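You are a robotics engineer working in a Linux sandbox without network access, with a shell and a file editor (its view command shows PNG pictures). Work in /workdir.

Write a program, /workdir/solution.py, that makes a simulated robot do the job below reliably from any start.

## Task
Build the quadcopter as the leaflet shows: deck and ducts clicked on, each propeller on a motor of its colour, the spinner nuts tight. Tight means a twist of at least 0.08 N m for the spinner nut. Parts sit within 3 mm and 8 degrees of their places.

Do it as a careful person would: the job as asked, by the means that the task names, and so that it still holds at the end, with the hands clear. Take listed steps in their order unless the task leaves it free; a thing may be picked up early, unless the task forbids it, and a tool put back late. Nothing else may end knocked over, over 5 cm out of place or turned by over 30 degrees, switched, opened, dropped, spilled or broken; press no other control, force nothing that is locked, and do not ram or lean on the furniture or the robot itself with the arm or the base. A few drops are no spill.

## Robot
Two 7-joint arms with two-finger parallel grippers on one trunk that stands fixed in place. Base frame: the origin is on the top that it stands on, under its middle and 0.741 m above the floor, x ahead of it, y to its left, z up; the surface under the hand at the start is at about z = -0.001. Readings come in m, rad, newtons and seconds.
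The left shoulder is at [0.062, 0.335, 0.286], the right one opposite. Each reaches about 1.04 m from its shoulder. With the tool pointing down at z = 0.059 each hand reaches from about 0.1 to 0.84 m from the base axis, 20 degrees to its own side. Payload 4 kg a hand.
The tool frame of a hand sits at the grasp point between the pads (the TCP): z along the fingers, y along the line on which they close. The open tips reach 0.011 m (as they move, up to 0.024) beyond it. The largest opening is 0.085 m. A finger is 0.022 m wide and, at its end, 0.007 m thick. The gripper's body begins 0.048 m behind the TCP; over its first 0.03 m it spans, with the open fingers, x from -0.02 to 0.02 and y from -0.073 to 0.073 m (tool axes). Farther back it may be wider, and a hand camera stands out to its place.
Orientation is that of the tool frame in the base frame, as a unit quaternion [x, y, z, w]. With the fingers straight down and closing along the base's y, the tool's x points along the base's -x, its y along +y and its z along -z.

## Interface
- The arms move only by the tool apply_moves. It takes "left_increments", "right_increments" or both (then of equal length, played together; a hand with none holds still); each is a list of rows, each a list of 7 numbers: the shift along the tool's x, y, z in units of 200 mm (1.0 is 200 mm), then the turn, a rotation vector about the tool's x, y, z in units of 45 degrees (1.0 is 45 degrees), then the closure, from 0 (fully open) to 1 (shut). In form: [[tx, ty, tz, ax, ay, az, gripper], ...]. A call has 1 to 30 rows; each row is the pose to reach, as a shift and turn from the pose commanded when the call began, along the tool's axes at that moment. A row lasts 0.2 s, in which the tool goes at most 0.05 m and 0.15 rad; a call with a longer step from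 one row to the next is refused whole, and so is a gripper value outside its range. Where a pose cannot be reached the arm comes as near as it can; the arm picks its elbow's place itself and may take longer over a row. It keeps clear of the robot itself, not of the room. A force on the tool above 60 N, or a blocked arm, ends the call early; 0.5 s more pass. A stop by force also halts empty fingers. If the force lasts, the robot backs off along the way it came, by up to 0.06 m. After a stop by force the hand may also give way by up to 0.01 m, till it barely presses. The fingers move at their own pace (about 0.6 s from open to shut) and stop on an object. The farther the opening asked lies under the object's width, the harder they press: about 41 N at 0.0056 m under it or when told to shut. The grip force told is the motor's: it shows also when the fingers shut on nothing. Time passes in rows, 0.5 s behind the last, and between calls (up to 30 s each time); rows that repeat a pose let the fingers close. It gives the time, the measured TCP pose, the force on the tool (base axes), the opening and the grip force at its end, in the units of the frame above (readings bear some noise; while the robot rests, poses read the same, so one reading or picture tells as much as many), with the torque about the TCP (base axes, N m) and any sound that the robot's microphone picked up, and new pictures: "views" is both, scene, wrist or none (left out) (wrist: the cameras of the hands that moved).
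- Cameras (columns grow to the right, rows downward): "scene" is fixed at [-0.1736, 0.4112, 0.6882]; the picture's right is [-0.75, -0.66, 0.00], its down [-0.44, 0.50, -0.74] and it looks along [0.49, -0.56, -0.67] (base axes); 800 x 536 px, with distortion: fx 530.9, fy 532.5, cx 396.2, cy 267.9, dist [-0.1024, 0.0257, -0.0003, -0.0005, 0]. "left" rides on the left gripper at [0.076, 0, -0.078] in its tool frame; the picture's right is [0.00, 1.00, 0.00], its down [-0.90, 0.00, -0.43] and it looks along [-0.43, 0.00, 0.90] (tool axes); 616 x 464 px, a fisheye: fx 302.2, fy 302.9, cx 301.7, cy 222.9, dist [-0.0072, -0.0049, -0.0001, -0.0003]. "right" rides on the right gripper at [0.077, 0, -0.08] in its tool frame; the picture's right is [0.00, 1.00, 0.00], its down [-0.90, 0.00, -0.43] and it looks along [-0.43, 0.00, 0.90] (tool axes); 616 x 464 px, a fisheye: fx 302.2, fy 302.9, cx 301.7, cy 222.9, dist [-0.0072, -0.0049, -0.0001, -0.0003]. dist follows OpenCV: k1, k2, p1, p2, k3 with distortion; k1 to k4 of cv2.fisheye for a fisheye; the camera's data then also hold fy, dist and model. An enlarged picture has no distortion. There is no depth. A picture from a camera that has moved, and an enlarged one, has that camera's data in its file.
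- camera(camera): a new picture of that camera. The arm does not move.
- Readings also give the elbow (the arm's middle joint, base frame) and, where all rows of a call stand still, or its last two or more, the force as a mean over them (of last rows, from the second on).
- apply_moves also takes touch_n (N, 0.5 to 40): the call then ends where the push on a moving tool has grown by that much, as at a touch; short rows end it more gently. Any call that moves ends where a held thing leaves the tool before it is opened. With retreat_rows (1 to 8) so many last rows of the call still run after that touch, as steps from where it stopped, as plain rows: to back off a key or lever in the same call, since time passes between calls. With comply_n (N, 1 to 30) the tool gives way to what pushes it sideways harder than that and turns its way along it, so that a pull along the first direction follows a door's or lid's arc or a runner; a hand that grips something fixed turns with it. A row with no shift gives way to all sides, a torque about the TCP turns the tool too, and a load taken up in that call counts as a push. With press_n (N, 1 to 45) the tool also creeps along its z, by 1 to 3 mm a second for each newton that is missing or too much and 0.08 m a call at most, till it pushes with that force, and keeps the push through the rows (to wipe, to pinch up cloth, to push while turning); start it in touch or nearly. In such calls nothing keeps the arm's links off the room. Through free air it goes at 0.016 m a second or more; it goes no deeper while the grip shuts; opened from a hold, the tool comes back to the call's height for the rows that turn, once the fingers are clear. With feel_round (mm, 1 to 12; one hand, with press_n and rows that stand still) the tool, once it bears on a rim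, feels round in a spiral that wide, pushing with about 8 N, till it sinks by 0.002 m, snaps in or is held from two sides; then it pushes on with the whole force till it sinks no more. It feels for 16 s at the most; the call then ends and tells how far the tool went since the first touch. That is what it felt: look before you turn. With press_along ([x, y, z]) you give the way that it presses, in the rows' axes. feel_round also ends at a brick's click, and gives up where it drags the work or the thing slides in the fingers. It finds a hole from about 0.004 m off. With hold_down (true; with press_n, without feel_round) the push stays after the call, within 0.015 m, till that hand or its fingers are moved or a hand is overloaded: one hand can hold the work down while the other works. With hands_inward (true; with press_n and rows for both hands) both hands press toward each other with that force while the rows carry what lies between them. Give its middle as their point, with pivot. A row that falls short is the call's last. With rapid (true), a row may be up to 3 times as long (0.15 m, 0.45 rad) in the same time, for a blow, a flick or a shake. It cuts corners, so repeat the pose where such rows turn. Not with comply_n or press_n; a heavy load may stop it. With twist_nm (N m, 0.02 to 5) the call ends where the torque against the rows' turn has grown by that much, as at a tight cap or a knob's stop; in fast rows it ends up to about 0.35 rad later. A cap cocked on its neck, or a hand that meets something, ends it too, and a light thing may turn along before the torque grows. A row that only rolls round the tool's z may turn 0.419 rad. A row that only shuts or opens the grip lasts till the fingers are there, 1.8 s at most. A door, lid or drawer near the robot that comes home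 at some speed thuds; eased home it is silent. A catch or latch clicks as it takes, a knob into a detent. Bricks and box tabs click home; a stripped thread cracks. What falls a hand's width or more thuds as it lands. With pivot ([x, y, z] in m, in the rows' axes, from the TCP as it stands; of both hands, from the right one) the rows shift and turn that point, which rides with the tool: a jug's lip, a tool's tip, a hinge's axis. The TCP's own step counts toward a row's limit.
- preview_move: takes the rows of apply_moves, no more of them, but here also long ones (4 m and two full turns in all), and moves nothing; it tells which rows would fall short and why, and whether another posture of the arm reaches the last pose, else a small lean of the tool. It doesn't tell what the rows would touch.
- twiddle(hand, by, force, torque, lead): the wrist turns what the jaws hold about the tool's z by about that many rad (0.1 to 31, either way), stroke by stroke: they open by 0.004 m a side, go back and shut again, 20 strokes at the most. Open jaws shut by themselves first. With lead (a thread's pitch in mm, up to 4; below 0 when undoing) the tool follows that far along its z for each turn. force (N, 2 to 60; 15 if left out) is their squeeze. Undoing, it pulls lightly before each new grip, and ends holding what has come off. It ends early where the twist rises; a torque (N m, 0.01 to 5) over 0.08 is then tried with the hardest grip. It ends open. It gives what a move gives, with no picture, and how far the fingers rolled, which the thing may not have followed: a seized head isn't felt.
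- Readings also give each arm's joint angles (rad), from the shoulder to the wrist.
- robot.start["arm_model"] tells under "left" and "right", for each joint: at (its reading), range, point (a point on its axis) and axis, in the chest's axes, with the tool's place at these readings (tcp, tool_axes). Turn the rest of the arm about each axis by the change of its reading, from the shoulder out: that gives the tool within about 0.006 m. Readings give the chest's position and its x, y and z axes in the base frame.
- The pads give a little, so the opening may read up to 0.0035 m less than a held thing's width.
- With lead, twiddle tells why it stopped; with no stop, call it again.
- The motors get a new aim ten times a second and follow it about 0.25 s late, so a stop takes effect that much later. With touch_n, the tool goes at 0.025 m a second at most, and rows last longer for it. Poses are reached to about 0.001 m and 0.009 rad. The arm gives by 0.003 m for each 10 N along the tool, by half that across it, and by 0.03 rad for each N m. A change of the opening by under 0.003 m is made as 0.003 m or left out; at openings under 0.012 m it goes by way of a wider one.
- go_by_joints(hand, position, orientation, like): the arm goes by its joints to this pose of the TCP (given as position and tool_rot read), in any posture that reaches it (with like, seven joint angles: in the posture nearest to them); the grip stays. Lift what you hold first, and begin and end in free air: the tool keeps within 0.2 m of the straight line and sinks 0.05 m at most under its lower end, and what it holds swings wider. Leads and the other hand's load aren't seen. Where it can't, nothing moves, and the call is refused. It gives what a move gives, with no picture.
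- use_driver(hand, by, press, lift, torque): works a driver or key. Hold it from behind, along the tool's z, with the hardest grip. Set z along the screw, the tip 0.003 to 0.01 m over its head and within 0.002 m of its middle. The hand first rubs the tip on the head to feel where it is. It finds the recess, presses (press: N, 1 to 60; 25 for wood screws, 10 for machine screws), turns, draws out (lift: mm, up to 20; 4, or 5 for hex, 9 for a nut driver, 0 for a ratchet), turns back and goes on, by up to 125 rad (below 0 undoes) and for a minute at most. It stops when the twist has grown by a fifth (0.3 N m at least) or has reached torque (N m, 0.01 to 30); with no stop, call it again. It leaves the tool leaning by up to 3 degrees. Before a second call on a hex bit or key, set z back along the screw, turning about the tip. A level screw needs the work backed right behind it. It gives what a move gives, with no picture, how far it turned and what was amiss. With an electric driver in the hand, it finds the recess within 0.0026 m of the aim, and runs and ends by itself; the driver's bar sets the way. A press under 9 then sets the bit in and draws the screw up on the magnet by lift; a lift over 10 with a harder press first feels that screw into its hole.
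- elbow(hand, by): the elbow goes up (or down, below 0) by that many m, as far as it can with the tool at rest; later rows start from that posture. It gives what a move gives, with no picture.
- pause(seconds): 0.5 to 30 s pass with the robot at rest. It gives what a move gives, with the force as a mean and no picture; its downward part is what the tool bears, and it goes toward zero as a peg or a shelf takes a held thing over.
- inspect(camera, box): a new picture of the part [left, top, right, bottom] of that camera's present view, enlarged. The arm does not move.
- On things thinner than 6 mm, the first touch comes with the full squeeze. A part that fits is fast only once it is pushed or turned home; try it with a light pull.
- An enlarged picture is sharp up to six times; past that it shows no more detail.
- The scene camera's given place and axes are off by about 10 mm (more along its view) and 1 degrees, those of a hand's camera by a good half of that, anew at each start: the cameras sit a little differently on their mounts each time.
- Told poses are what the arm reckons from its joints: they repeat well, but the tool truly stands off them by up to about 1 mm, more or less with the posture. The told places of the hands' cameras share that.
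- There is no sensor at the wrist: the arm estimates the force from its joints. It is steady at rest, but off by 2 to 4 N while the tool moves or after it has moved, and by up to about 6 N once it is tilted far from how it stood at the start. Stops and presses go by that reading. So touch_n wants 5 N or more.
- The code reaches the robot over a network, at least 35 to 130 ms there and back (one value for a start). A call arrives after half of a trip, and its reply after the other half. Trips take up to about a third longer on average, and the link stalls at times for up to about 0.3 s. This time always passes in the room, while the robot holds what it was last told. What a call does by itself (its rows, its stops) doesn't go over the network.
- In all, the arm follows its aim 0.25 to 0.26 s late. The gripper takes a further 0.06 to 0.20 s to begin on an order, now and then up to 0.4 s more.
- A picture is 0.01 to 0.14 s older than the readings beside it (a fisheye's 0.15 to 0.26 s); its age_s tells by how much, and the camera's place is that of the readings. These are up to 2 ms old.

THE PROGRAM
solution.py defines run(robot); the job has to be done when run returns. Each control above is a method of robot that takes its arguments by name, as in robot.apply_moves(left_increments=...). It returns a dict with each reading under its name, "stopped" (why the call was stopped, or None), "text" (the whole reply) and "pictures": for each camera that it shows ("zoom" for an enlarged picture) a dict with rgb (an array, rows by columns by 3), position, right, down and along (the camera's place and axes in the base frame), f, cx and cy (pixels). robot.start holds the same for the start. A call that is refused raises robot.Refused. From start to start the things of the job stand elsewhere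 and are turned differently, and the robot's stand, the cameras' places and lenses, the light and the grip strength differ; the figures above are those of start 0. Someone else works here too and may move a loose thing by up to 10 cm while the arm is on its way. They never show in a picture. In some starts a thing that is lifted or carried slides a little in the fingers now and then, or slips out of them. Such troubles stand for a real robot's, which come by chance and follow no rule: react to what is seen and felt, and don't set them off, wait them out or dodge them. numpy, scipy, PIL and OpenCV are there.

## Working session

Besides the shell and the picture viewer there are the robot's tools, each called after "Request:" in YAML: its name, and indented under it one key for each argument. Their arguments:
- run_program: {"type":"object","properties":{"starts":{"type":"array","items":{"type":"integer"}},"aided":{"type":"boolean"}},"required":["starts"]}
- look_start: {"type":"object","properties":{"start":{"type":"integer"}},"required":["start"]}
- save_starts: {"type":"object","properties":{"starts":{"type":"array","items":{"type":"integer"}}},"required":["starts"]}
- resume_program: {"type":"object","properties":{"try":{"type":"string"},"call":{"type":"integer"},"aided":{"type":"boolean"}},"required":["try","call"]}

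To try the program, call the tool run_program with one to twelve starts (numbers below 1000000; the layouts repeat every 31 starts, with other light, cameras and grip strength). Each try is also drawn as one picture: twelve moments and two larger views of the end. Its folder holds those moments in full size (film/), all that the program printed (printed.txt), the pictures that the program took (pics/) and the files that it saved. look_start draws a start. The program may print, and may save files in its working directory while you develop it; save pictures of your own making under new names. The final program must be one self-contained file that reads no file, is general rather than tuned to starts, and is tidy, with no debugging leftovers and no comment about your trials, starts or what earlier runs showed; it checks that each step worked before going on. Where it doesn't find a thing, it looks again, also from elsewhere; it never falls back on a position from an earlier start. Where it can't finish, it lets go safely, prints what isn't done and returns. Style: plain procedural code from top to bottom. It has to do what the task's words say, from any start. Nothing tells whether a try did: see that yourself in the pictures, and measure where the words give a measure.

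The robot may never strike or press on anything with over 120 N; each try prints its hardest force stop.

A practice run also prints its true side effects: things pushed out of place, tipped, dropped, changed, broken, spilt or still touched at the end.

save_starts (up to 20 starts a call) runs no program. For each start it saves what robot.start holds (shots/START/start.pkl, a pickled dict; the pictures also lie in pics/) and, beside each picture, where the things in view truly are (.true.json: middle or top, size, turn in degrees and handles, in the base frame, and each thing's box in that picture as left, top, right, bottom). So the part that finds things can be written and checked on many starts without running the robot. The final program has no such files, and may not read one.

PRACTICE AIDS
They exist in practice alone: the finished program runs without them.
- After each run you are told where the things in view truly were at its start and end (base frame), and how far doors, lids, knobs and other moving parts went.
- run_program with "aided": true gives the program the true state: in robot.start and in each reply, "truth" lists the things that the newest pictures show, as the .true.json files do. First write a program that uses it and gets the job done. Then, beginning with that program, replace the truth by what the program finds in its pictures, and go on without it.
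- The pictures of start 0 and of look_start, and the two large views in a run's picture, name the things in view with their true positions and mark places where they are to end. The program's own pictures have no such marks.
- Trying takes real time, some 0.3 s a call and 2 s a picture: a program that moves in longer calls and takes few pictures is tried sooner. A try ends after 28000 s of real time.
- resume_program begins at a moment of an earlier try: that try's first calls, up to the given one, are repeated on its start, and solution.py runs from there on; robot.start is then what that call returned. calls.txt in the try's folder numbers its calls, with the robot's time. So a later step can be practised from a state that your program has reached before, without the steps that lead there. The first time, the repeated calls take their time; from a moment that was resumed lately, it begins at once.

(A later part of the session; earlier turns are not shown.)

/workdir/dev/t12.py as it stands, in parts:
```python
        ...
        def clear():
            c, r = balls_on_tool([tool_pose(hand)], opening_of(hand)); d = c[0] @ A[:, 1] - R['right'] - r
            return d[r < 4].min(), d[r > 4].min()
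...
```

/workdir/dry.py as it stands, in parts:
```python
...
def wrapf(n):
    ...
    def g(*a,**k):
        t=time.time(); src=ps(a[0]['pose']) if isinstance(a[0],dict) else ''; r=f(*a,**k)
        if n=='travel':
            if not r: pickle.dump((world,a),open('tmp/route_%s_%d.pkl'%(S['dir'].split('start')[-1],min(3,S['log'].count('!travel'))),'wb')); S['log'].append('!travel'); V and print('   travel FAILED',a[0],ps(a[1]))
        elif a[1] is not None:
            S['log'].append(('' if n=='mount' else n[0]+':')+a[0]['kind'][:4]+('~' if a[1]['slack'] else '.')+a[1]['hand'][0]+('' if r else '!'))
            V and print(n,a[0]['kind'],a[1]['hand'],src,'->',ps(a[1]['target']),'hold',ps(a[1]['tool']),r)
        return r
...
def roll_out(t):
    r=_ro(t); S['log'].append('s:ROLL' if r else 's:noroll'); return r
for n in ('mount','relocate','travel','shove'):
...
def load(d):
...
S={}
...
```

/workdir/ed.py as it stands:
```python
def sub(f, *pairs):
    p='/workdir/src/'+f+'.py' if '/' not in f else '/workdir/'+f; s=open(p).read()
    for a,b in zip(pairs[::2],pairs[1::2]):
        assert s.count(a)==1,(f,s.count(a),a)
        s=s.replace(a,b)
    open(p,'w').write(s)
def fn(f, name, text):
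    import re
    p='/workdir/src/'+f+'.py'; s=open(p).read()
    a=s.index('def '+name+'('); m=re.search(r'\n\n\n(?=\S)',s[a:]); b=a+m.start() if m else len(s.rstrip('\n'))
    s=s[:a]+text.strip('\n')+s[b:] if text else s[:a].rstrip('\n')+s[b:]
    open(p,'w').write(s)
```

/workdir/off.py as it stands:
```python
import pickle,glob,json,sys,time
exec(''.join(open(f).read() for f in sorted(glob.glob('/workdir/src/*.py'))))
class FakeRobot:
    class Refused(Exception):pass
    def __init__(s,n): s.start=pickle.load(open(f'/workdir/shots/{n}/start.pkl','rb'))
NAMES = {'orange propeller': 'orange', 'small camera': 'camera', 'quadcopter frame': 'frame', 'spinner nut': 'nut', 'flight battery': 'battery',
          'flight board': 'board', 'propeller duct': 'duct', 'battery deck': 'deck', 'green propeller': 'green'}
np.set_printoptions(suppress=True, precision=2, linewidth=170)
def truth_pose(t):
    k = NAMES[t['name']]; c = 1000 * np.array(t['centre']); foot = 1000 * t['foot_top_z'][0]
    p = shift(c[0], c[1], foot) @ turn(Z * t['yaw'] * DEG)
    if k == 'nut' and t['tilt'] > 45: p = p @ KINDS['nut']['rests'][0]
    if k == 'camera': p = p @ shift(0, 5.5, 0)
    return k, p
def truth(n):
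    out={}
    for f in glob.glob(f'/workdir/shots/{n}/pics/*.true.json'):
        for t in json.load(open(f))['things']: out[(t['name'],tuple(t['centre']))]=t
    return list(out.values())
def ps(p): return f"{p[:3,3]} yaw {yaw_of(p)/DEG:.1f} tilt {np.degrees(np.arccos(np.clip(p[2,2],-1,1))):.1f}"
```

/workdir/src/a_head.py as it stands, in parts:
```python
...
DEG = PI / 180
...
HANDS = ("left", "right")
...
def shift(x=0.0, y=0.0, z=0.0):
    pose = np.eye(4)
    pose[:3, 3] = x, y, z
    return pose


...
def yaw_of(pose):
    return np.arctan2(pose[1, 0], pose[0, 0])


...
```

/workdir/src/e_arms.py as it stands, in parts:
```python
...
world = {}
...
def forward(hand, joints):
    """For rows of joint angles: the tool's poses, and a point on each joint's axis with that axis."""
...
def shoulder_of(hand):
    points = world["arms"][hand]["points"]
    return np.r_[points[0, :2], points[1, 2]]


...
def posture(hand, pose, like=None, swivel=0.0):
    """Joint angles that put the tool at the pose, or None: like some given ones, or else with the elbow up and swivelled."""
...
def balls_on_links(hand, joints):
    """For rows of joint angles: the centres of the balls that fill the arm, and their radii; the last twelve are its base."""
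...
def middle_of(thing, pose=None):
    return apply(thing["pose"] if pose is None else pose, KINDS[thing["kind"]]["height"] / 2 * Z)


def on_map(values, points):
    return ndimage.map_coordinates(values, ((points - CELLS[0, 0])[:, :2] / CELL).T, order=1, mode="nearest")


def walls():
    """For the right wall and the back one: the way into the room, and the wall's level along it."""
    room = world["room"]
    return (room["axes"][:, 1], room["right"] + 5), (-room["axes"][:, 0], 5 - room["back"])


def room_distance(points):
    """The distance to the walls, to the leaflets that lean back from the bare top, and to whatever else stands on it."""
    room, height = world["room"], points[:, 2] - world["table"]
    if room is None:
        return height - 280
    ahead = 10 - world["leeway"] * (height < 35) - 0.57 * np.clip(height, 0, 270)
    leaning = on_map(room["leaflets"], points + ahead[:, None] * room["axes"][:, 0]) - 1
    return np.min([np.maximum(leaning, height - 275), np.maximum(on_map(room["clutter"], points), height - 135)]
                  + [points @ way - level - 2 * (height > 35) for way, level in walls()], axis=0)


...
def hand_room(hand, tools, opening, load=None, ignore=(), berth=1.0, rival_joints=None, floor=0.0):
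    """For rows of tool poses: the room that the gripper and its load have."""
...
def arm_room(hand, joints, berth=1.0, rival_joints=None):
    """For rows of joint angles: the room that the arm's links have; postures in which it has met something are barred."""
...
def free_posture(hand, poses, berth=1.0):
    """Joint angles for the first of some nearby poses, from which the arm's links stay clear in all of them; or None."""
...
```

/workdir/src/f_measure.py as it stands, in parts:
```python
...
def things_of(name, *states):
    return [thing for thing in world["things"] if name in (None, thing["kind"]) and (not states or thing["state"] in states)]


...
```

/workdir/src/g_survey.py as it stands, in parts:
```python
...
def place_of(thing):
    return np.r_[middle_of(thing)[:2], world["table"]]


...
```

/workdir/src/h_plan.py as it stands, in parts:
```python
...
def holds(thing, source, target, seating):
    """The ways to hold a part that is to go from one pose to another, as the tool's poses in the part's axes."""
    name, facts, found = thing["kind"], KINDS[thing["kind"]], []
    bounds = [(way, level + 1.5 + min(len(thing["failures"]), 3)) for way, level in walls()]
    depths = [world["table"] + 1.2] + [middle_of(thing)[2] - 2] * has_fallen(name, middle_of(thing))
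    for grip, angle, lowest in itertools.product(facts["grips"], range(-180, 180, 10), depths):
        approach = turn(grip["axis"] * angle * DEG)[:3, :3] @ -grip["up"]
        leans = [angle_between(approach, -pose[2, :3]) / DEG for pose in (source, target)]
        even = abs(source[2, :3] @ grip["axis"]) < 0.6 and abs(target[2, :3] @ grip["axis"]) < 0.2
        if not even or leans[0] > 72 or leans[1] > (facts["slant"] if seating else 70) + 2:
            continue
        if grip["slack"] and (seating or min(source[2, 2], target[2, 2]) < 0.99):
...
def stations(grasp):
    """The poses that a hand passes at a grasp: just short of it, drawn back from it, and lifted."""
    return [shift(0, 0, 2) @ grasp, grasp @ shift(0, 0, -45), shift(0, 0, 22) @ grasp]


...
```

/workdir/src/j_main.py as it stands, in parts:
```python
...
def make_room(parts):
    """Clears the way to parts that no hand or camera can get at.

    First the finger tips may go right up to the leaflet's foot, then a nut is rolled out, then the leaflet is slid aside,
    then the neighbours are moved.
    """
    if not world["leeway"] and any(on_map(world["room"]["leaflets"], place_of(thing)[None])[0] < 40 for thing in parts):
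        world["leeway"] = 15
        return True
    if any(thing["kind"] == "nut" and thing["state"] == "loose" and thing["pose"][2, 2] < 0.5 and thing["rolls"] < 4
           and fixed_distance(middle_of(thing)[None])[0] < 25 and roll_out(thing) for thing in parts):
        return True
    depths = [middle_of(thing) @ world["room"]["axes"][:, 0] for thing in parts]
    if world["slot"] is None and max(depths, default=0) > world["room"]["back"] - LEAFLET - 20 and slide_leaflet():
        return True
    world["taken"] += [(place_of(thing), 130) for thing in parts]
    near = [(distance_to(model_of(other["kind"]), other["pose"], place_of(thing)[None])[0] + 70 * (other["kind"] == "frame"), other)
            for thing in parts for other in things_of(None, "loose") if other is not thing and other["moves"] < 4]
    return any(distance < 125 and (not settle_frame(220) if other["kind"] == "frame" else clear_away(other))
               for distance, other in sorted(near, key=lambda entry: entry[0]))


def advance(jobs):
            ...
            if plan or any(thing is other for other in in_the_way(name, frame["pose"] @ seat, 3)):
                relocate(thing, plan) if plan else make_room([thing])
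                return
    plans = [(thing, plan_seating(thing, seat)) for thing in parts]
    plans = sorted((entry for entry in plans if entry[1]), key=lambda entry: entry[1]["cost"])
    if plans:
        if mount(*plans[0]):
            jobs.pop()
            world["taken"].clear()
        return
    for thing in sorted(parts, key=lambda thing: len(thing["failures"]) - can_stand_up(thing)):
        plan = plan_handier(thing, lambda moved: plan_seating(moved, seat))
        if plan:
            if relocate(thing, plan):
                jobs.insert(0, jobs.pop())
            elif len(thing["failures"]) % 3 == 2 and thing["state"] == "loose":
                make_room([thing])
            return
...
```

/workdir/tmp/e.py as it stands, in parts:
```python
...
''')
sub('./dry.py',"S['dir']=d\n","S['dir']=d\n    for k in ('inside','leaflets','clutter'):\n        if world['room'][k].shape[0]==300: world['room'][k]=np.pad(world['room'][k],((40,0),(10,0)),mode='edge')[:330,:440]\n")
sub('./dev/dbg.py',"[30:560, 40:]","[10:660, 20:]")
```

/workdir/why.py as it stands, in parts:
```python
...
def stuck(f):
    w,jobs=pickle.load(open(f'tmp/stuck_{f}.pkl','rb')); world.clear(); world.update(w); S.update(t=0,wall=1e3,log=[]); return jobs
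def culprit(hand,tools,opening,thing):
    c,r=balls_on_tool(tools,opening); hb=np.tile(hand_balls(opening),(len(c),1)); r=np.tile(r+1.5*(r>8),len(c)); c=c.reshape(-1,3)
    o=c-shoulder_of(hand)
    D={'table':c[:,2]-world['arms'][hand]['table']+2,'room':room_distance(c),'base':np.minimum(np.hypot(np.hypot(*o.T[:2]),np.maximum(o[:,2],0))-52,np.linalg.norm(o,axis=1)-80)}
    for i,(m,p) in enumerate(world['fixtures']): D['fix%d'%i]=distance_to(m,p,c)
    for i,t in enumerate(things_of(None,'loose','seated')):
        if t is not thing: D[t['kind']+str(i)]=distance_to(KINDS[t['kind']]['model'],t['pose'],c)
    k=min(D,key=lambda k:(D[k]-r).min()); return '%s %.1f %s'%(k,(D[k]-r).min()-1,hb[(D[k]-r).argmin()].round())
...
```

```bash
cd /workdir && python3 why.py 3_nut 40 | cut -c1-170; python3 why.py 11_nut 30 | cut -c1-170; grep start15 tmp/dryall.txt | cut -c1-700
```

```text
[360.   -40.    -1.62] yaw -69.0 tilt 0.0 [ 68. -50.  36.] [ 337.65 -121.39   34.38]
[ 695.67 -280.75    6.52] yaw -50.7 tilt 90.0
 ways True []
 ways False []
   [-18.28  -0.     6.  ] yaw 0.0 tilt 90.0 [('l', False), ('r', False)] room -59.7 [ 81.   0. -98.  22.]
   [-18.28  -0.     6.  ] yaw -180.0 tilt 90.0 [('l', False), ('r', False)] room -22.3 [-41.   0. -93.  20.]
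   [-18.23   0.     6.  ] yaw 90.0 tilt 90.0 [('l', False), ('r', False)] room -52.0 [ 81.   0. -98.  22.]
   [-18.23   0.     6.  ] yaw -90.0 tilt 90.0 [('l', False), ('r', False)] room -18.8 [-10. -59. -69.   8.]
   [-18.23   0.     6.  ] yaw 90.0 tilt 90.0 [('l', False), ('r', False)] room -25.1 [-41.   0. -93.  20.]
   [-18.23   0.     6.  ] yaw -90.0 tilt 90.0 [('l', False), ('r', False)] room -65.1 [ 81.   0. -98.  22.]
   [-18.02   0.72   8.15] yaw 90.0 tilt 90.0 [('l', False), ('r', False)] room -50.1 [  57.   30. -155.   22.]
   [-18.02   0.72   8.15] yaw -90.0 tilt 90.0 [('l', False), ('r', False)] room -26.9 [-10. -59. -69.   8.]
   [-17.95  -0.72   8.15] yaw 90.0 tilt 90.0 [('l', False), ('r', False)] room -28.9 [-41.   0. -93.  20.]
   [-17.95  -0.72   8.15] yaw -90.0 tilt 90.0 [('l', False), ('r', False)] room -70.5 [ 81.   0. -98.  22.]
   [-17.94   0.95   8.64] yaw 90.0 tilt 90.0 [('l', False), ('r', False)] room -45.7 [  57.   30. -155.   22.]
   [-17.94   0.95   8.64] yaw -90.0 tilt 90.0 [('l', False), ('r', False)] room -32.3 [-10. -60. -70.   8.]
   [-17.89  -0.95   8.64] yaw 90.0 tilt 90.0 [('l', False), ('r', False)] room -29.8 [-41.   0. -93.  20.]
   [-17.89  -0.95   8.64] yaw -90.0 tilt 90.0 [('l', False), ('r', False)] room -71.8 [ 81.   0. -98.  22.]
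   [-18.04   0.02  10.68] yaw 90.0 tilt 90.0 [('l', False), ('r', False)] room -36.1 [-10.  60. -70.   8.]
   [-18.04   0.02  10.68] yaw -90.0 tilt 90.0 [('l', False), ('r', False)] room -45.3 [  57.  -30. -155.   22.]
   [-17.86   1.55   9.51] yaw 90.0 tilt 90.0 [('l', False), ('r', False)] room -39.7 [  57.   30. -155.   22.]
   [-17.86   1.55   9.51] yaw -90.0 tilt 90.0 [('l', False), ('r', False)] room -36.1 [-10. -60. -70.   8.]
   [-17.86  -1.55   9.51] yaw 90.0 tilt 90.0 [('l', False), ('r', False)] room -30.0 [-41.   0. -93.  20.]
   [-17.86  -1.55   9.51] yaw -90.0 tilt 90.0 [('l', False), ('r', False)] room -71.1 [ 81.   0. -98.  22.]
   [-17.77   3.62  10.69] yaw 90.0 tilt 90.0 [('l', False), ('r', False)] room -37.0 [-10.  60. -70.   8.]
   [-17.77   3.62  10.69] yaw -90.0 tilt 90.0 [('l', False), ('r', False)] room -37.0 [ 10. -60. -70.   8.]
   [-17.92  -3.62  10.69] yaw 90.0 tilt 90.0 [('l', False), ('r', False)] room -33.8 [-10.  60. -70.   8.]
   [-17.92  -3.62  10.69] yaw -90.0 tilt 90.0 [('l', False), ('r', False)] room -52.5 [  57.  -30. -155.   22.]
   [-17.81   1.91   9.87] yaw 90.0 tilt 90.0 [('l', False), ('r', False)] room -37.7 [ 10.  60. -70.   8.]
   [-17.81   1.91   9.87] yaw -90.0 tilt 90.0 [('l', False), ('r', False)] room -37.7 [-10. -60. -70.   8.]
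   [-17.83  -1.91   9.87] yaw 90.0 tilt 90.0 [('l', False), ('r', False)] room -28.3 [-41.   0. -93.  20.]
   [-17.83  -1.91   9.87] yaw -90.0 tilt 90.0 [('l', False), ('r', False)] room -67.4 [ 81.   0. -98.  22.]
   [-17.75   3.16  10.58] yaw 90.0 tilt 90.0 [('l', False), ('r', False)] room -37.8 [-10.  60. -70.   8.]
   [-17.75   3.16  10.58] yaw -90.0 tilt 90.0 [('l', False), ('r', False)] room -37.8 [ 10. -60. -70.   8.]
   [-17.86  -3.16  10.58] yaw 90.0 tilt 90.0 [('l', False), ('r', False)] room -27.7 [-10.  60. -70.   8.]
   [-17.86  -3.16  10.58] yaw -90.0 tilt 90.0 [('l', False), ('r', False)] room -56.0 [  57.  -30. -155.   22.]
   [-17.77   2.31  10.17] yaw 90.0 tilt 90.0 [('l', False), ('r', False)] room -37.4 [ 10.  60. -70.   8.]
   [-17.77   2.31  10.17] yaw -90.0 tilt 90.0 [('l', False), ('r', False)] room -37.4 [-10. -60. -70.   8.]
   [-17.82  -2.31  10.17] yaw 90.0 tilt 90.0 [('l', False), ('r', False)] room -25.5 [-41.   0. -93.  20.]
   [-17.82  -2.31  10.17] yaw -90.0 tilt 90.0 [('l', False), ('r', False)] room -61.4 [ 81.   0. -98.  22.]
   [-19.51  -0.     9.49] yaw 0.0 tilt 100.0 [('l', False), ('r', False)] room -85.0 [  57.   30. -155.   22.]
   [-19.51  -0.     9.49] yaw -180.0 tilt 100.0 [('l', False), ('r', False)] room -58.7 [   0.    0. -275.   41.]
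   [-19.51  -0.     2.51] yaw -180.0 tilt 80.0 [('l', False), ('r', True)] room -40.4 [ 81.   0. -98.  22.]
   [-19.51  -0.     2.51] yaw 0.0 tilt 80.0 [('l', False), ('r', True)] room -4.4 [-41.   0. -93.  20.]
[ 360.   -300.     -4.48] yaw -133.5 tilt 0.0 [ 68. -50.  36.] [ 276.92 -314.9    31.52]
[ 523.33 -680.2     4.07] yaw -1.4 tilt 90.0
 ways True []
 ways False []
   [-17.64   0.02  10.68] yaw 90.0 tilt 90.0 [('l', False), ('r', False)] room -50.5 [ -41.    0. -112.   20.]
   [-17.64   0.02  10.68] yaw -90.0 tilt 90.0 [('l', False), ('r', False)] room -92.3 [ 81.   0. -98.  22.]
   [-17.37   3.62  10.69] yaw 90.0 tilt 90.0 [('l', False), ('r', False)] room -46.8 [ -41.    0. -112.   20.]
   [-17.37   3.62  10.69] yaw -90.0 tilt 90.0 [('l', False), ('r', False)] room -88.7 [ 81.   0. -98.  22.]
   [-17.35   3.16  10.58] yaw 90.0 tilt 90.0 [('l', False), ('r', False)] room -46.0 [ -41.    0. -112.   20.]
   [-17.35   3.16  10.58] yaw -90.0 tilt 90.0 [('l', False), ('r', False)] room -86.6 [ 81.   0. -98.  22.]
   [-17.37   6.12  12.37] yaw 90.0 tilt 90.0 [('l', False), ('r', False)] room -40.5 [ -41.    0. -112.   20.]
   [-17.37   6.12  12.37] yaw -90.0 tilt 90.0 [('l', False), ('r', False)] room -78.7 [ 81.   0. -98.  22.]
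   [-18.87  -3.44  10.68] yaw 100.0 tilt 90.0 [('l', False), ('r', False)] room -88.9 [   0.    0. -275.   41.]
   [-18.87  -3.44  10.68] yaw -80.0 tilt 90.0 [('l', False), ('r', False)] room -118.8 [ 81.   0. -98.  22.]
   [-18.87   3.47  10.68] yaw 80.0 tilt 90.0 [('l', False), ('r', False)] room -30.3 [-41.   0. -93.  20.]
   [-18.87   3.47  10.68] yaw -100.0 tilt 90.0 [('l', False), ('r', False)] room -70.7 [ 81.   0. -98.  22.]
   [-19.     7.01  11.29] yaw 79.8 tilt 91.7 [('l', False), ('r', True)] room -26.7 [-41.   0. -93.  20.]
   [-19.     7.01  11.29] yaw -100.2 tilt 91.7 [('l', False), ('r', True)] room -67.1 [ 81.   0. -98.  22.]
   [-19.     0.23  10.09] yaw 100.2 tilt 88.3 [('l', False), ('r', False)] room -85.3 [   0.    0. -275.   41.]
   [-19.     0.23  10.09] yaw -79.8 tilt 88.3 [('l', False), ('r', False)] room -115.1 [ 81.   0. -98.  22.]
   [-18.98   7.15  12.03] yaw 79.4 tilt 93.4 [('l', False), ('r', False)] room -25.8 [-41.   0. -93.  20.]
   [-18.98   7.15  12.03] yaw -100.6 tilt 93.4 [('l', False), ('r', False)] room -64.9 [ 81.   0. -98.  22.]
   [-18.98  -0.07   9.41] yaw 100.6 tilt 86.6 [('l', False), ('r', False)] room -83.9 [   0.    0. -275.   41.]
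   [-18.98  -0.07   9.41] yaw -79.4 tilt 86.6 [('l', False), ('r', False)] room -112.2 [ 81.   0. -98.  22.]
   [-19.     2.45  10.25] yaw 101.5 tilt 85.0 [('l', False), ('r', False)] room -78.0 [   0.    0. -275.   41.]
   [-19.     2.45  10.25] yaw -78.5 tilt 85.0 [('l', False), ('r', False)] room -103.7 [  57.  -30. -155.   22.]
   [-19.     9.79  14.49] yaw 78.5 tilt 95.0 [('l', False), ('r', False)] room -21.5 [-41.   0. -93.  20.]
   [-19.     9.79  14.49] yaw -101.5 tilt 95.0 [('l', False), ('r', False)] room -58.3 [ 81.   0. -98.  22.]
   [-19.77  -2.76  10.68] yaw 110.0 tilt 90.0 [('l', False), ('r', False)] room -141.4 [   0.    0. -275.   41.]
   [-19.77  -2.76  10.68] yaw -70.0 tilt 90.0 [('l', False), ('r', False)] room -141.4 [   0.    0. -275.   41.]
   [-19.88   1.33   9.92] yaw 111.2 tilt 83.3 [('l', False), ('r', False)] room -134.0 [   0.    0. -275.   41.]
   [-19.88   1.33   9.92] yaw -68.8 tilt 83.3 [('l', False), ('r', False)] room -134.9 [  57.  -30. -155.   22.]
   [-19.5   -1.11   8.2 ] yaw 112.8 tilt 80.2 [('l', False), ('r', False)] room -130.0 [   0.    0. -275.   41.]
   [-19.5   -1.11   8.2 ] yaw -67.2 tilt 80.2 [('l', False), ('r', False)] room -135.1 [  57.  -30. -155.   22.]
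_start15   MISSING [('duct', [[155.0, -47.0]]), ('nut', [[216.0, -208.0], [404.0, 198.0], [206.0, -7.0]])] cpu 140 robot 872 wall 4 !travel duct.l! !travel duct.l! !travel duct.l! !travel duct.l! !travel duct.l! !travel oran.l! !travel gree.l! !travel oran.l! !travel r:nut.l! !travel r:nut.l! r:duct.r !travel r:nut.l! !travel r:nut.l! !travel r:nut.l! !travel r:nut.l! r:duct.r !travel nut.l! !travel nut.l! !travel nut.l! !travel nut.l! nut moves 11
```

```bash
cd /workdir && cat > tmp/best.py <<'E'
import sys; F=sys.argv[1]; sys.argv=['x']; exec(open('/workdir/why.py').read())
jobs=stuck(F); name=jobs[0][0]
for t in things_of(name,'loose'):
    m=middle_of(t); print(ps(t['pose']),'walls',[round(m@w-l,1) for w,l in walls()],'leaflet',on_map(world['room']['leaflets'],m[None]),'room yaw',yaw_of(world['room']['axes'])/DEG, 'axis yaw',np.degrees(np.arctan2(*t['pose'][1::-1,2])))
    R=[]
    for h in holds(t,t['pose'],t['pose'],False):
        g=t['pose']@h['tool']; P=stations(g)+[stations(g)[0]@shift(0,0,-b) for b in range(0,45,3)]
        R.append((hand_room('right',P,h['width']+8,ignore=[t]).min(),h,g,P))
    for r,h,g,P in sorted(R,key=lambda e:-e[0])[:14]:
        best=max([(arm_room('right',j)[0],s) for s in (0,.4,-.4,.8,-.8,1.2,-1.2) for j in [posture('right',P[0],swivel=s)] if j is not None],default=None)
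        print('  %.1f'%r,'w%.1f'%h['width'],'z',g[:3,2],best,free_posture('right',stations(g)) is not None,culprit('right',P,h['width']+8,t))
E
python3 tmp/best.py 3_nut; python3 tmp/best.py 11_nut;  cut -c1-250 tmp/dryall.txt | tail -n 8
```

```text
[ 695.67 -280.75    6.52] yaw -50.7 tilt 90.0 walls [np.float64(34.3), np.float64(105.0)] leaflet [104.45] room yaw 11.500000000000002 axis yaw -50.65008020387805
  -1.5 w16.3 z [ 0.32 -0.39 -0.87] (np.float64(54.24859024244519), 0.8) True room -1.5 [ 81.   0. -98.  22.]
  -4.4 w16.3 z [ 0.11 -0.13 -0.98] (np.float64(6.123119914480753), 1.2) True room -4.4 [-41.   0. -93.  20.]
  -8.1 w18.1 z [ 0.13 -0.11 -0.98] (np.float64(-1.6300203200768806), 1.2) False room -8.1 [-10. -59. -69.   8.]
  -10.6 w16.3 z [ 0.22 -0.26 -0.94] (np.float64(35.34969871489187), 0.4) True room -10.6 [ 81.   0. -98.  22.]
  -11.3 w23.5 z [-0.06 -0.16 -0.98] (np.float64(-6.602342660651743), 0) False room -11.3 [  57.  -30. -155.   22.]
  -13.3 w16.3 z [ 0.41 -0.5  -0.77] (np.float64(70.31668133921022), 0.8) True room -13.3 [  0. -23. -85.  22.]
  -14.9 w18.1 z [ 0.09 -0.15 -0.98] (np.float64(5.821732324863802), 1.2) True room -14.9 [ 81.   0. -98.  22.]
  -15.4 w16.3 z [ 0.32 -0.39 -0.87] (np.float64(54.22699135846695), 0.8) True room -15.4 [ 81.   0. -98.  22.]
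  -16.0 w23.3 z [-0.09 -0.15 -0.98] (np.float64(-9.214932665751292), 1.2) False room -16.0 [-10.  60. -70.   8.]
  -17.7 w19.6 z [ 0.15 -0.09 -0.98] (np.float64(-9.288365956997836), 1.2) False room -17.7 [-10. -59. -69.   8.]
  -18.6 w23.1 z [-0.03 -0.17 -0.98] (np.float64(-6.8723826996447315), 0) False room -18.6 [ 81.   0. -98.  22.]
  -18.8 w18.1 z [ 0. -0. -1.] (np.float64(-44.42477349083617), 1.2) False room -18.8 [-10. -59. -69.   8.]
  -21.6 w19.6 z [ 0.06 -0.16 -0.98] (np.float64(4.246011612514508), 0) True room -21.6 [ 81.   0. -98.  22.]
  -22.3 w16.3 z [ 0. -0. -1.] (np.float64(-44.432909938701755), 1.2) False room -22.3 [-41.   0. -93.  20.]
[ 523.33 -680.2     4.07] yaw -1.4 tilt 90.0 walls [np.float64(14.9), np.float64(128.3)] leaflet [152.39] room yaw -5.75 axis yaw -0.9618867577129645
  -21.5 w23.5 z [-0.09 -0.15 -0.98] (np.float64(-2.547201424260379), 1.2) False room -21.5 [-41.   0. -93.  20.]
  -25.8 w23.3 z [-0.06 -0.16 -0.98] (np.float64(-1.4777460307554975), 1.2) False room -25.8 [-41.   0. -93.  20.]
  -26.7 w22.6 z [-0.03 -0.17 -0.98] (np.float64(0.6522011737067714), 1.2) True room -26.7 [-41.   0. -93.  20.]
  -30.3 w21.4 z [-0.   -0.17 -0.98] (np.float64(-2.0809290447681406), 1.2) False room -30.3 [-41.   0. -93.  20.]
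  -40.5 w23.5 z [ 0. -0. -1.] (np.float64(-52.413086390156195), 1.2) False room -40.5 [ -41.    0. -112.   20.]
  -42.9 w21.4 z [-0.01 -0.87 -0.5 ] (np.float64(-19.17521588970279), 0.8) False room -42.9 [   0.    0. -160.   41.]
  -46.0 w23.3 z [ 0. -0. -1.] (np.float64(-55.38031127948295), 1.2) False room -46.0 [ -41.    0. -112.   20.]
  -46.8 w22.6 z [ 0. -0. -1.] (np.float64(-54.9049472969748), 1.2) False room -46.8 [ -41.    0. -112.   20.]
  -50.5 w21.4 z [ 0. -0. -1.] (np.float64(-58.46770597627312), 1.2) False room -50.5 [ -41.    0. -112.   20.]
  -58.3 w23.5 z [-0.09 -0.15 -0.98] (np.float64(-2.0447359370072036), 1.2) False room -58.3 [ 81.   0. -98.  22.]
  -64.9 w23.3 z [-0.06 -0.16 -0.98] (np.float64(-1.006356489865766), 1.2) False room -64.9 [ 81.   0. -98.  22.]
  -67.1 w22.6 z [-0.03 -0.17 -0.98] (np.float64(1.0791786200161368), 1.2) True room -67.1 [ 81.   0. -98.  22.]
  -70.7 w21.4 z [-0.   -0.17 -0.98] (np.float64(-1.709755503550923), 1.2) False room -70.7 [ 81.   0. -98.  22.]
  -78.5 w23.5 z [ 0.09  0.15 -0.98] (np.float64(-102.42312988523645), 1.2) False room -78.5 [   0.    0. -275.   41.]
_start20   ok  cpu 57 robot 1607 wall 1 r:came.l r:deck.l s:ROLL nut moves 6
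   WALL -0 1.0 [ 334. -475.   63.] ['glide', 'lift', 'relocate', 'g']
   WALL -1 1.0 [ 339. -475.   84.] ['<genexpr>', 'travel', 'g', 'set_down']
_start21   ok  cpu 59 robot 1623 wall -1 r:fram.l r:deck.r s:ROLL nut moves 8
_start22   ok  cpu 58 robot 1541 wall 2 r:fram.l nut moves 8
_start23   ok  cpu 48 robot 1548 wall 3 r:deck~r nut moves 5
_start26   ok  cpu 45 robot 1465 wall 2 r:fram.l nut moves 5
_start24   ok  cpu 68 robot 1608 wall 5 r:boar~r r:deck.l nut moves 6
```

```bash
cd /workdir && python3 - <<'E'
exec(open('ed.py').read())
fn('e_arms','walls','''
def walls():
    """For the right wall and the back one: the way into the room, and the wall's level along it."""
    room, doubt = world["room"], 5 - world["leeway"] / 3
    return (room["axes"][:, 1], room["right"] + doubt), (-room["axes"][:, 0], doubt - room["back"])
''')
sub('j_main','''    First the finger tips may go right up to the leaflet's foot, then a nut is rolled out, then the leaflet is slid aside,
    then the neighbours are moved.
    """
    if not world["leeway"] and any(on_map(world["room"]["leaflets"], place_of(thing)[None])[0] < 40 for thing in parts):
        world["leeway"] = 15
        return True
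''','''    First a nut is rolled out, then the fingers may go right up to the walls and the leaflet's foot, then the leaflet is
    slid aside, then the neighbours are moved.
    """
''','''    depths = [middle_of(thing) @''','''    if not world["leeway"] and any(room_distance(place_of(thing)[None])[0] < 100 for thing in parts):
        world["leeway"] = 15
        return True
    depths = [middle_of(thing) @''','''            world["taken"].clear()
''','''            world.update(taken=[], leeway=0)
''')
E
cut -c1-250 tmp/dryall.txt | tail -n 5; (python3 dry.py runs/024_start3 runs/020_start11 | cut -c1-300) & python3 dry.py runs/020_start15 -v | head -20 | cut -c1-220; wait
```

```text
_start21   ok  cpu 59 robot 1623 wall -1 r:fram.l r:deck.r s:ROLL nut moves 8
_start22   ok  cpu 58 robot 1541 wall 2 r:fram.l nut moves 8
_start23   ok  cpu 48 robot 1548 wall 3 r:deck~r nut moves 5
_start26   ok  cpu 45 robot 1465 wall 2 r:fram.l nut moves 5
_start24   ok  cpu 68 robot 1608 wall 5 r:boar~r r:deck.l nut moves 6
4_start3   MISSING [('nut', [[696.0, -281.0]])] cpu 93 robot 1245 wall 3 r:fram.r r:deck.l s:SLIDE nut moves 3
_start11   MISSING [('nut', [[523.0, -680.0]])] cpu 163 robot 1421 wall 2 r:fram.l r:boar.r r:deck.r s:noroll s:noroll s:SLIDE s:noroll s:noroll s:noroll s:noroll s:noroll s:noroll s:noroll s:noroll s:noroll s:noroll s:noroll s:noroll s:noroll s:noroll s:noroll s:noroll s:noroll s:noroll s:noroll s:
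mount camera left [505.7  -80.36  -2.51] yaw -88.0 tilt 0.0 -> [  0.  -51.3  12.3] yaw 0.0 tilt 0.0 hold [ 0.  -0.  35.6] yaw 90.0 tilt 180.0 True
mount board left [ 190.25 -286.21   -2.46] yaw 174.9 tilt 0.0 -> [ 0.   4.  16.2] yaw 180.0 tilt 0.0 hold [-2.65  0.   31.1 ] yaw 180.0 tilt 170.0 True
mount deck left [ 348.62 -322.93   -2.44] yaw 94.6 tilt 0.1 -> [ 0.   4.  38.1] yaw 0.0 tilt 0.0 hold [ 0.    0.   23.17] yaw -0.0 tilt 180.0 True
mount battery right [ 485.15 -305.31   -2.56] yaw 118.3 tilt 0.0 -> [ 0.   4.  40.6] yaw 180.0 tilt 0.0 hold [ 0.   -5.39 41.09] yaw -90.0 tilt 160.0 True
mount duct right [196.18 119.5   -2.45] yaw 22.5 tilt 0.1 -> [68. 50. 12.] yaw 180.0 tilt 0.0 hold [ 28.64 -28.64  30.65] yaw 45.0 tilt 180.0 True
mount duct right [298.98 229.26  -2.5 ] yaw 3.9 tilt 0.1 -> [-68.  50.  12.] yaw -90.0 tilt 0.0 hold [-39.12  10.48  30.65] yaw 75.0 tilt 180.0 True
   travel FAILED right [ 400.1  -250.08  580.  ] yaw 14.3 tilt 159.9
mount duct left [154.63 -47.04  -2.66] yaw 13.3 tilt 0.0 -> [-68. -50.  12.] yaw 90.0 tilt 0.0 hold [-39.12 -10.48  30.65] yaw -75.0 tilt 180.0 False
mount duct right [ 53.02 182.64  -2.52] yaw 30.2 tilt 0.0 -> [ 68. -50.  12.] yaw 0.0 tilt 0.0 hold [-28.64 -28.64  30.65] yaw 135.0 tilt 180.0 True
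   travel FAILED right [ 400.1  -250.08  580.  ] yaw 14.3 tilt 159.9
mount duct left [154.63 -47.04  -2.66] yaw 13.3 tilt 0.0 -> [-68. -50.  12.] yaw 90.0 tilt 0.0 hold [-28.64 -28.64  30.65] yaw -45.0 tilt 180.0 False
   travel FAILED right [ 400.1  -250.08  580.  ] yaw 14.3 tilt 159.9
mount duct left [154.63 -47.04  -2.66] yaw 13.3 tilt 0.0 -> [-68. -50.  12.] yaw 180.0 tilt 0.0 hold [ 28.64 -28.64  30.65] yaw -135.0 tilt 180.0 False
   travel FAILED right [ 400.1  -250.08  580.  ] yaw 14.3 tilt 159.9
mount duct left [154.63 -47.04  -2.66] yaw 13.3 tilt 0.0 -> [-68. -50.  12.] yaw 180.0 tilt 0.0 hold [ 39.12 -10.48  30.65] yaw -105.0 tilt 180.0 False
   travel FAILED right [ 400.1  -250.08  580.  ] yaw 14.3 tilt 159.9
mount duct left [154.63 -47.04  -2.66] yaw 13.3 tilt 0.0 -> [-68. -50.  12.] yaw 90.0 tilt 0.0 hold [-10.48 -39.12  30.65] yaw -15.0 tilt 180.0 False
mount orange right [ 452.63 -205.83   13.64] yaw 98.3 tilt 0.0 -> [68.  50.  27.6] yaw -90.0 tilt 0.0 hold [ 0.    0.   26.03] yaw -0.0 tilt 180.0 True
mount green right [ 410.95 -211.85   13.62] yaw 98.3 tilt 0.0 -> [-68.   50.   27.6] yaw -90.0 tilt 0.0 hold [ 0.    0.   26.03] yaw -0.0 tilt 180.0 True
   travel FAILED right [ 400.1  -250.08  580.  ] yaw 14.3 tilt 159.9
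```

```bash
cd /workdir && cat > tmp/home.py <<'E'
import sys; sys.argv=['x']; exec(open('/workdir/why.py').read())
for d in open('worlds.txt').read().split():
    load(d); o=[]
    for h in HANDS:
        j=world['arms'][h]['home']; t=forward(h,j)[0]
        c,r=balls_on_links(h,j); dd=room_distance(c[0,:-12])-r[:-12]-20
        o+=[h[0],round(arm_room(h,j)[0]),dd.argmin(),round(hand_room(h,t,85)[0])]
    print(d[-8:],*o,'wall from shoulder',round(shoulder_of('right')@walls()[0][0]-walls()[0][1]),'yaw',yaw_of(world['room']['axes'])/DEG)
print(world['arms']['right']['home'])
E
python3 tmp/home.py; python3 tmp/best.py 3_nut | head -5; python3 tmp/best.py 11_nut;  cut -c1-250 tmp/dryall.txt | tail -n 6
```

```text
4_start0 l 165 0 140 r 125 8 154 wall from shoulder 226 yaw 11.75
4_start1 l 165 13 194 r 57 8 207 wall from shoulder 164 yaw -9.0
5_start2 l 166 13 194 r 11 8 96 wall from shoulder 115 yaw 2.75
4_start3 l 165 0 154 r 21 8 51 wall from shoulder 122 yaw 11.500000000000002
4_start4 l 166 0 143 r 165 13 264 wall from shoulder 455 yaw 6.499999999999999
7_start5 l 165 13 194 r 140 8 211 wall from shoulder 248 yaw -11.500000000000002
5_start6 l 166 1 146 r 165 8 240 wall from shoulder 326 yaw 14.0
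7_start7 l 165 13 194 r 165 13 234 wall from shoulder 495 yaw -7.499999999999999
5_start8 l 166 0 142 r 13 8 35 wall from shoulder 113 yaw 12.750000000000002
5_start9 l 166 0 146 r 165 8 255 wall from shoulder 307 yaw 8.25
_start10 l 166 0 147 r 72 8 114 wall from shoulder 174 yaw 9.5
_start11 l 166 13 194 r 165 8 238 wall from shoulder 316 yaw -5.75
_start12 l 165 13 194 r 127 8 240 wall from shoulder 234 yaw -8.25
_start13 l 165 13 181 r 16 8 85 wall from shoulder 119 yaw 5.249999999999999
_start14 l 166 0 151 r 1 8 41 wall from shoulder 102 yaw 9.749999999999998
_start15 l 165 0 151 r 0 8 50 wall from shoulder 102 yaw 8.25
_start16 l 166 0 144 r 158 8 206 wall from shoulder 260 yaw 8.75
_start17 l 166 13 160 r 165 8 259 wall from shoulder 397 yaw 0.0
_start18 l 166 13 170 r 18 8 87 wall from shoulder 122 yaw 5.249999999999999
_start19 l 166 0 141 r 130 8 151 wall from shoulder 231 yaw 12.999999999999998
_start20 l 166 13 194 r 33 8 160 wall from shoulder 140 yaw -4.5
_start21 l 166 0 140 r 106 8 126 wall from shoulder 206 yaw 12.999999999999998
_start22 l 165 0 147 r 36 8 86 wall from shoulder 138 yaw 8.25
_start23 l 166 13 186 r 122 8 211 wall from shoulder 226 yaw 2.0
_start24 l 166 13 170 r 44 8 145 wall from shoulder 149 yaw 0.0
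_start26 l 166 13 194 r 20 8 120 wall from shoulder 125 yaw 0.0
_start27 l 166 0 146 r 79 8 120 wall from shoulder 180 yaw 9.749999999999998
_start28 l 165 0 141 r 44 8 82 wall from shoulder 146 yaw 10.25
_start29 l 166 0 139 r 165 8 206 wall from shoulder 324 yaw 2.75
_start30 l 166 0 143 r 36 8 105 wall from shoulder 139 yaw 5.249999999999999
_start25 l 165 13 193 r 165 0 144 wall from shoulder 528 yaw -14.25
[ 0.22 -0.06  0.    1.08 -0.01  1.77  0.03]
[ 695.67 -280.75    6.52] yaw -50.7 tilt 90.0 walls [np.float64(39.3), np.float64(110.0)] leaflet [104.45] room yaw 11.500000000000002 axis yaw -50.65008020387805
  -0.8 w16.3 z [ 0.32 -0.39 -0.87] (np.float64(54.24859024244519), 0.8) True room -0.8 [-41.   0. -93.  20.]
  -2.0 w16.3 z [ 0.11 -0.13 -0.98] (np.float64(11.123119914480753), 1.2) True room -2.0 [  57.   30. -155.   22.]
  -3.1 w18.1 z [ 0.13 -0.11 -0.98] (np.float64(3.3699796799231194), 1.2) True room -3.1 [-10. -59. -69.   8.]
  -10.6 w16.3 z [ 0.22 -0.26 -0.94] (np.float64(36.03012222633768), 0) True room -10.6 [ 81.   0. -98.  22.]
[ 523.33 -680.2     4.07] yaw -1.4 tilt 90.0 walls [np.float64(19.9), np.float64(133.3)] leaflet [152.39] room yaw -5.75 axis yaw -0.9618867577129645
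  -5.3 w23.3 z [-0.12 -0.32 -0.94] (np.float64(-7.339439343396762), -0.4) False room -5.3 [-41.   0. -93.  20.]
  -5.4 w22.6 z [-0.06 -0.34 -0.94] (np.float64(7.202584805226337), -0.4) True room -5.4 [-41.   0. -93.  20.]
  -6.4 w21.4 z [-0.01 -0.64 -0.77] (np.float64(14.138188772475146), 0.4) True room -6.4 [ -41.    0. -112.   20.]
  -8.5 w21.4 z [-0.01 -0.34 -0.94] (np.float64(24.17853284895618), -0.4) True room -8.5 [-41.   0. -93.  20.]
  -18.8 w23.1 z [-0.11 -0.13 -0.98] (np.float64(-5.745517564805027), 1.2) False room -18.8 [-10.  60. -70.   8.]
  -19.8 w21.4 z [-0.01 -0.5  -0.87] (np.float64(19.835022183807368), 0.4) True room -19.8 [  57.   30. -155.   22.]
  -21.2 w23.5 z [-0.09 -0.15 -0.98] (np.float64(-2.077645853534932), 1.2) False room -21.2 [-41.   0. -93.  20.]
  -21.5 w23.3 z [-0.06 -0.16 -0.98] (np.float64(2.7720741147869603), 1.2) True room -21.5 [-41.   0. -93.  20.]
  -21.6 w23.3 z [ 0.06 -0.16 -0.98] (np.float64(-0.7978129669785403), 1.2) False room -21.6 [-41.   0. -93.  20.]
  -21.7 w22.6 z [-0.03 -0.17 -0.98] (np.float64(5.652201173706771), 1.2) True room -21.7 [-41.   0. -93.  20.]
  -22.2 w21.4 z [-0.01 -0.5  -0.87] (np.float64(20.057281464918077), 0.4) True room -22.2 [ 81.   0. -98.  22.]
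  -24.4 w21.4 z [-0.01 -0.77 -0.64] (np.float64(1.2058294532561433), 0.8) True room -24.4 [   0.    0. -125.   41.]
  -25.3 w21.4 z [-0.   -0.17 -0.98] (np.float64(2.9190709552318594), 1.2) True room -25.3 [-41.   0. -93.  20.]
  -25.5 w21.4 z [-0.01 -0.64 -0.77] (np.float64(13.90578977251998), 0.4) True room -25.5 [  57.   30. -155.   22.]
_start24   ok  cpu 68 robot 1608 wall 5 r:boar~r r:deck.l nut moves 6
_start27   ok  cpu 55 robot 1451 wall 13  nut moves 6
_start28   MISSING [('nut', [[636.0, -370.0]])] cpu 100 robot 1227 wall 6 s:noroll s:SLIDE s:noroll s:noroll s:noroll s:noroll s:noroll s:noroll s:noroll s:noroll s:noroll s:noroll s:noroll s:noroll s:noroll s:noroll s:noroll s:noroll s:noroll s:noro
_start29   ok  cpu 109 robot 1602 wall 5 r:came.r r:boar.r r:deck.r nut moves 5
_start30   MISSING [('nut', [[327.0, -438.0]])] cpu 183 robot 1286 wall 2 r:fram.l r:deck.l s:noroll s:noroll s:noroll s:noroll s:noroll s:noroll s:noroll s:noroll s:noroll s:noroll s:noroll s:noroll s:noroll s:noroll s:noroll s:noroll s:noroll s:nor
_start25   ok  cpu 141 robot 1829 wall 3 r:boar.r r:batt.r r:fram.r r:duct.r r:duct.r r:duct.r nut moves 7
```

```bash
cd /workdir && python3 - <<'E'
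exec(open('ed.py').read())
fn('e_arms','walls','''
def walls(height=0.0):
    """For the right wall and the back one: the way into the room, and the level along it up to which a hand may go."""
    room, doubt = world["room"], 7 * (height < 200) * (not world["leeway"]) - 2
    return (room["axes"][:, 1], room["right"] + doubt), (-room["axes"][:, 0], doubt - room["back"])
''')
sub('e_arms','[points @ way - level - 2 * (height > 35) for way, level in walls()]','[points @ way - level for way, level in walls(height)]')
sub('h_plan','level + 1.5 + min(len(thing["failures"]), 3)','level + 2 + min(len(thing["failures"]), 4)')
sub('./dry.py',"S['log'].append('s:ROLL' if r else 's:noroll'); return r","r and S['log'].append('s:ROLL'+'+'*bool(world['leeway'])); return r",
"+a[1]['hand'][0]+('' if r else '!'))","+a[1]['hand'][0]+('' if r else '!')); world['leeway'] and n=='relocate' and S['log'].append('lee:%.0f'%a[1]['width'])")
E
export OMP_NUM_THREADS=1 OPENBLAS_NUM_THREADS=1; grep "start\(3\|11\|15\|28\|30\|14\)$" worlds.txt | xargs -P2 -n1 timeout 400 python3 dry.py 2>&1 | cut -c1-250
```

```text
4_start3   ok  cpu 35 robot 1507 wall 3 r:fram.r r:deck.l s:SLIDE lee:18 lee:16 nut moves 5
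_start11   MISSING [('nut', [[523.0, -680.0]])] cpu 44 robot 1423 wall 2 r:fram.l r:boar.r r:deck.r s:SLIDE nut moves 6
_start14   ok  cpu 41 robot 1496 wall 7 r:deck.l nut moves 6
_start15   ok  cpu 41 robot 1514 wall 4  nut moves 7
_start28   MISSING [('nut', [[636.0, -370.0]])] cpu 36 robot 1227 wall 8 s:SLIDE nut moves 4
_start30   ok  cpu 49 robot 1506 wall 2 r:fram.l r:deck.l lee:16 nut moves 6
```

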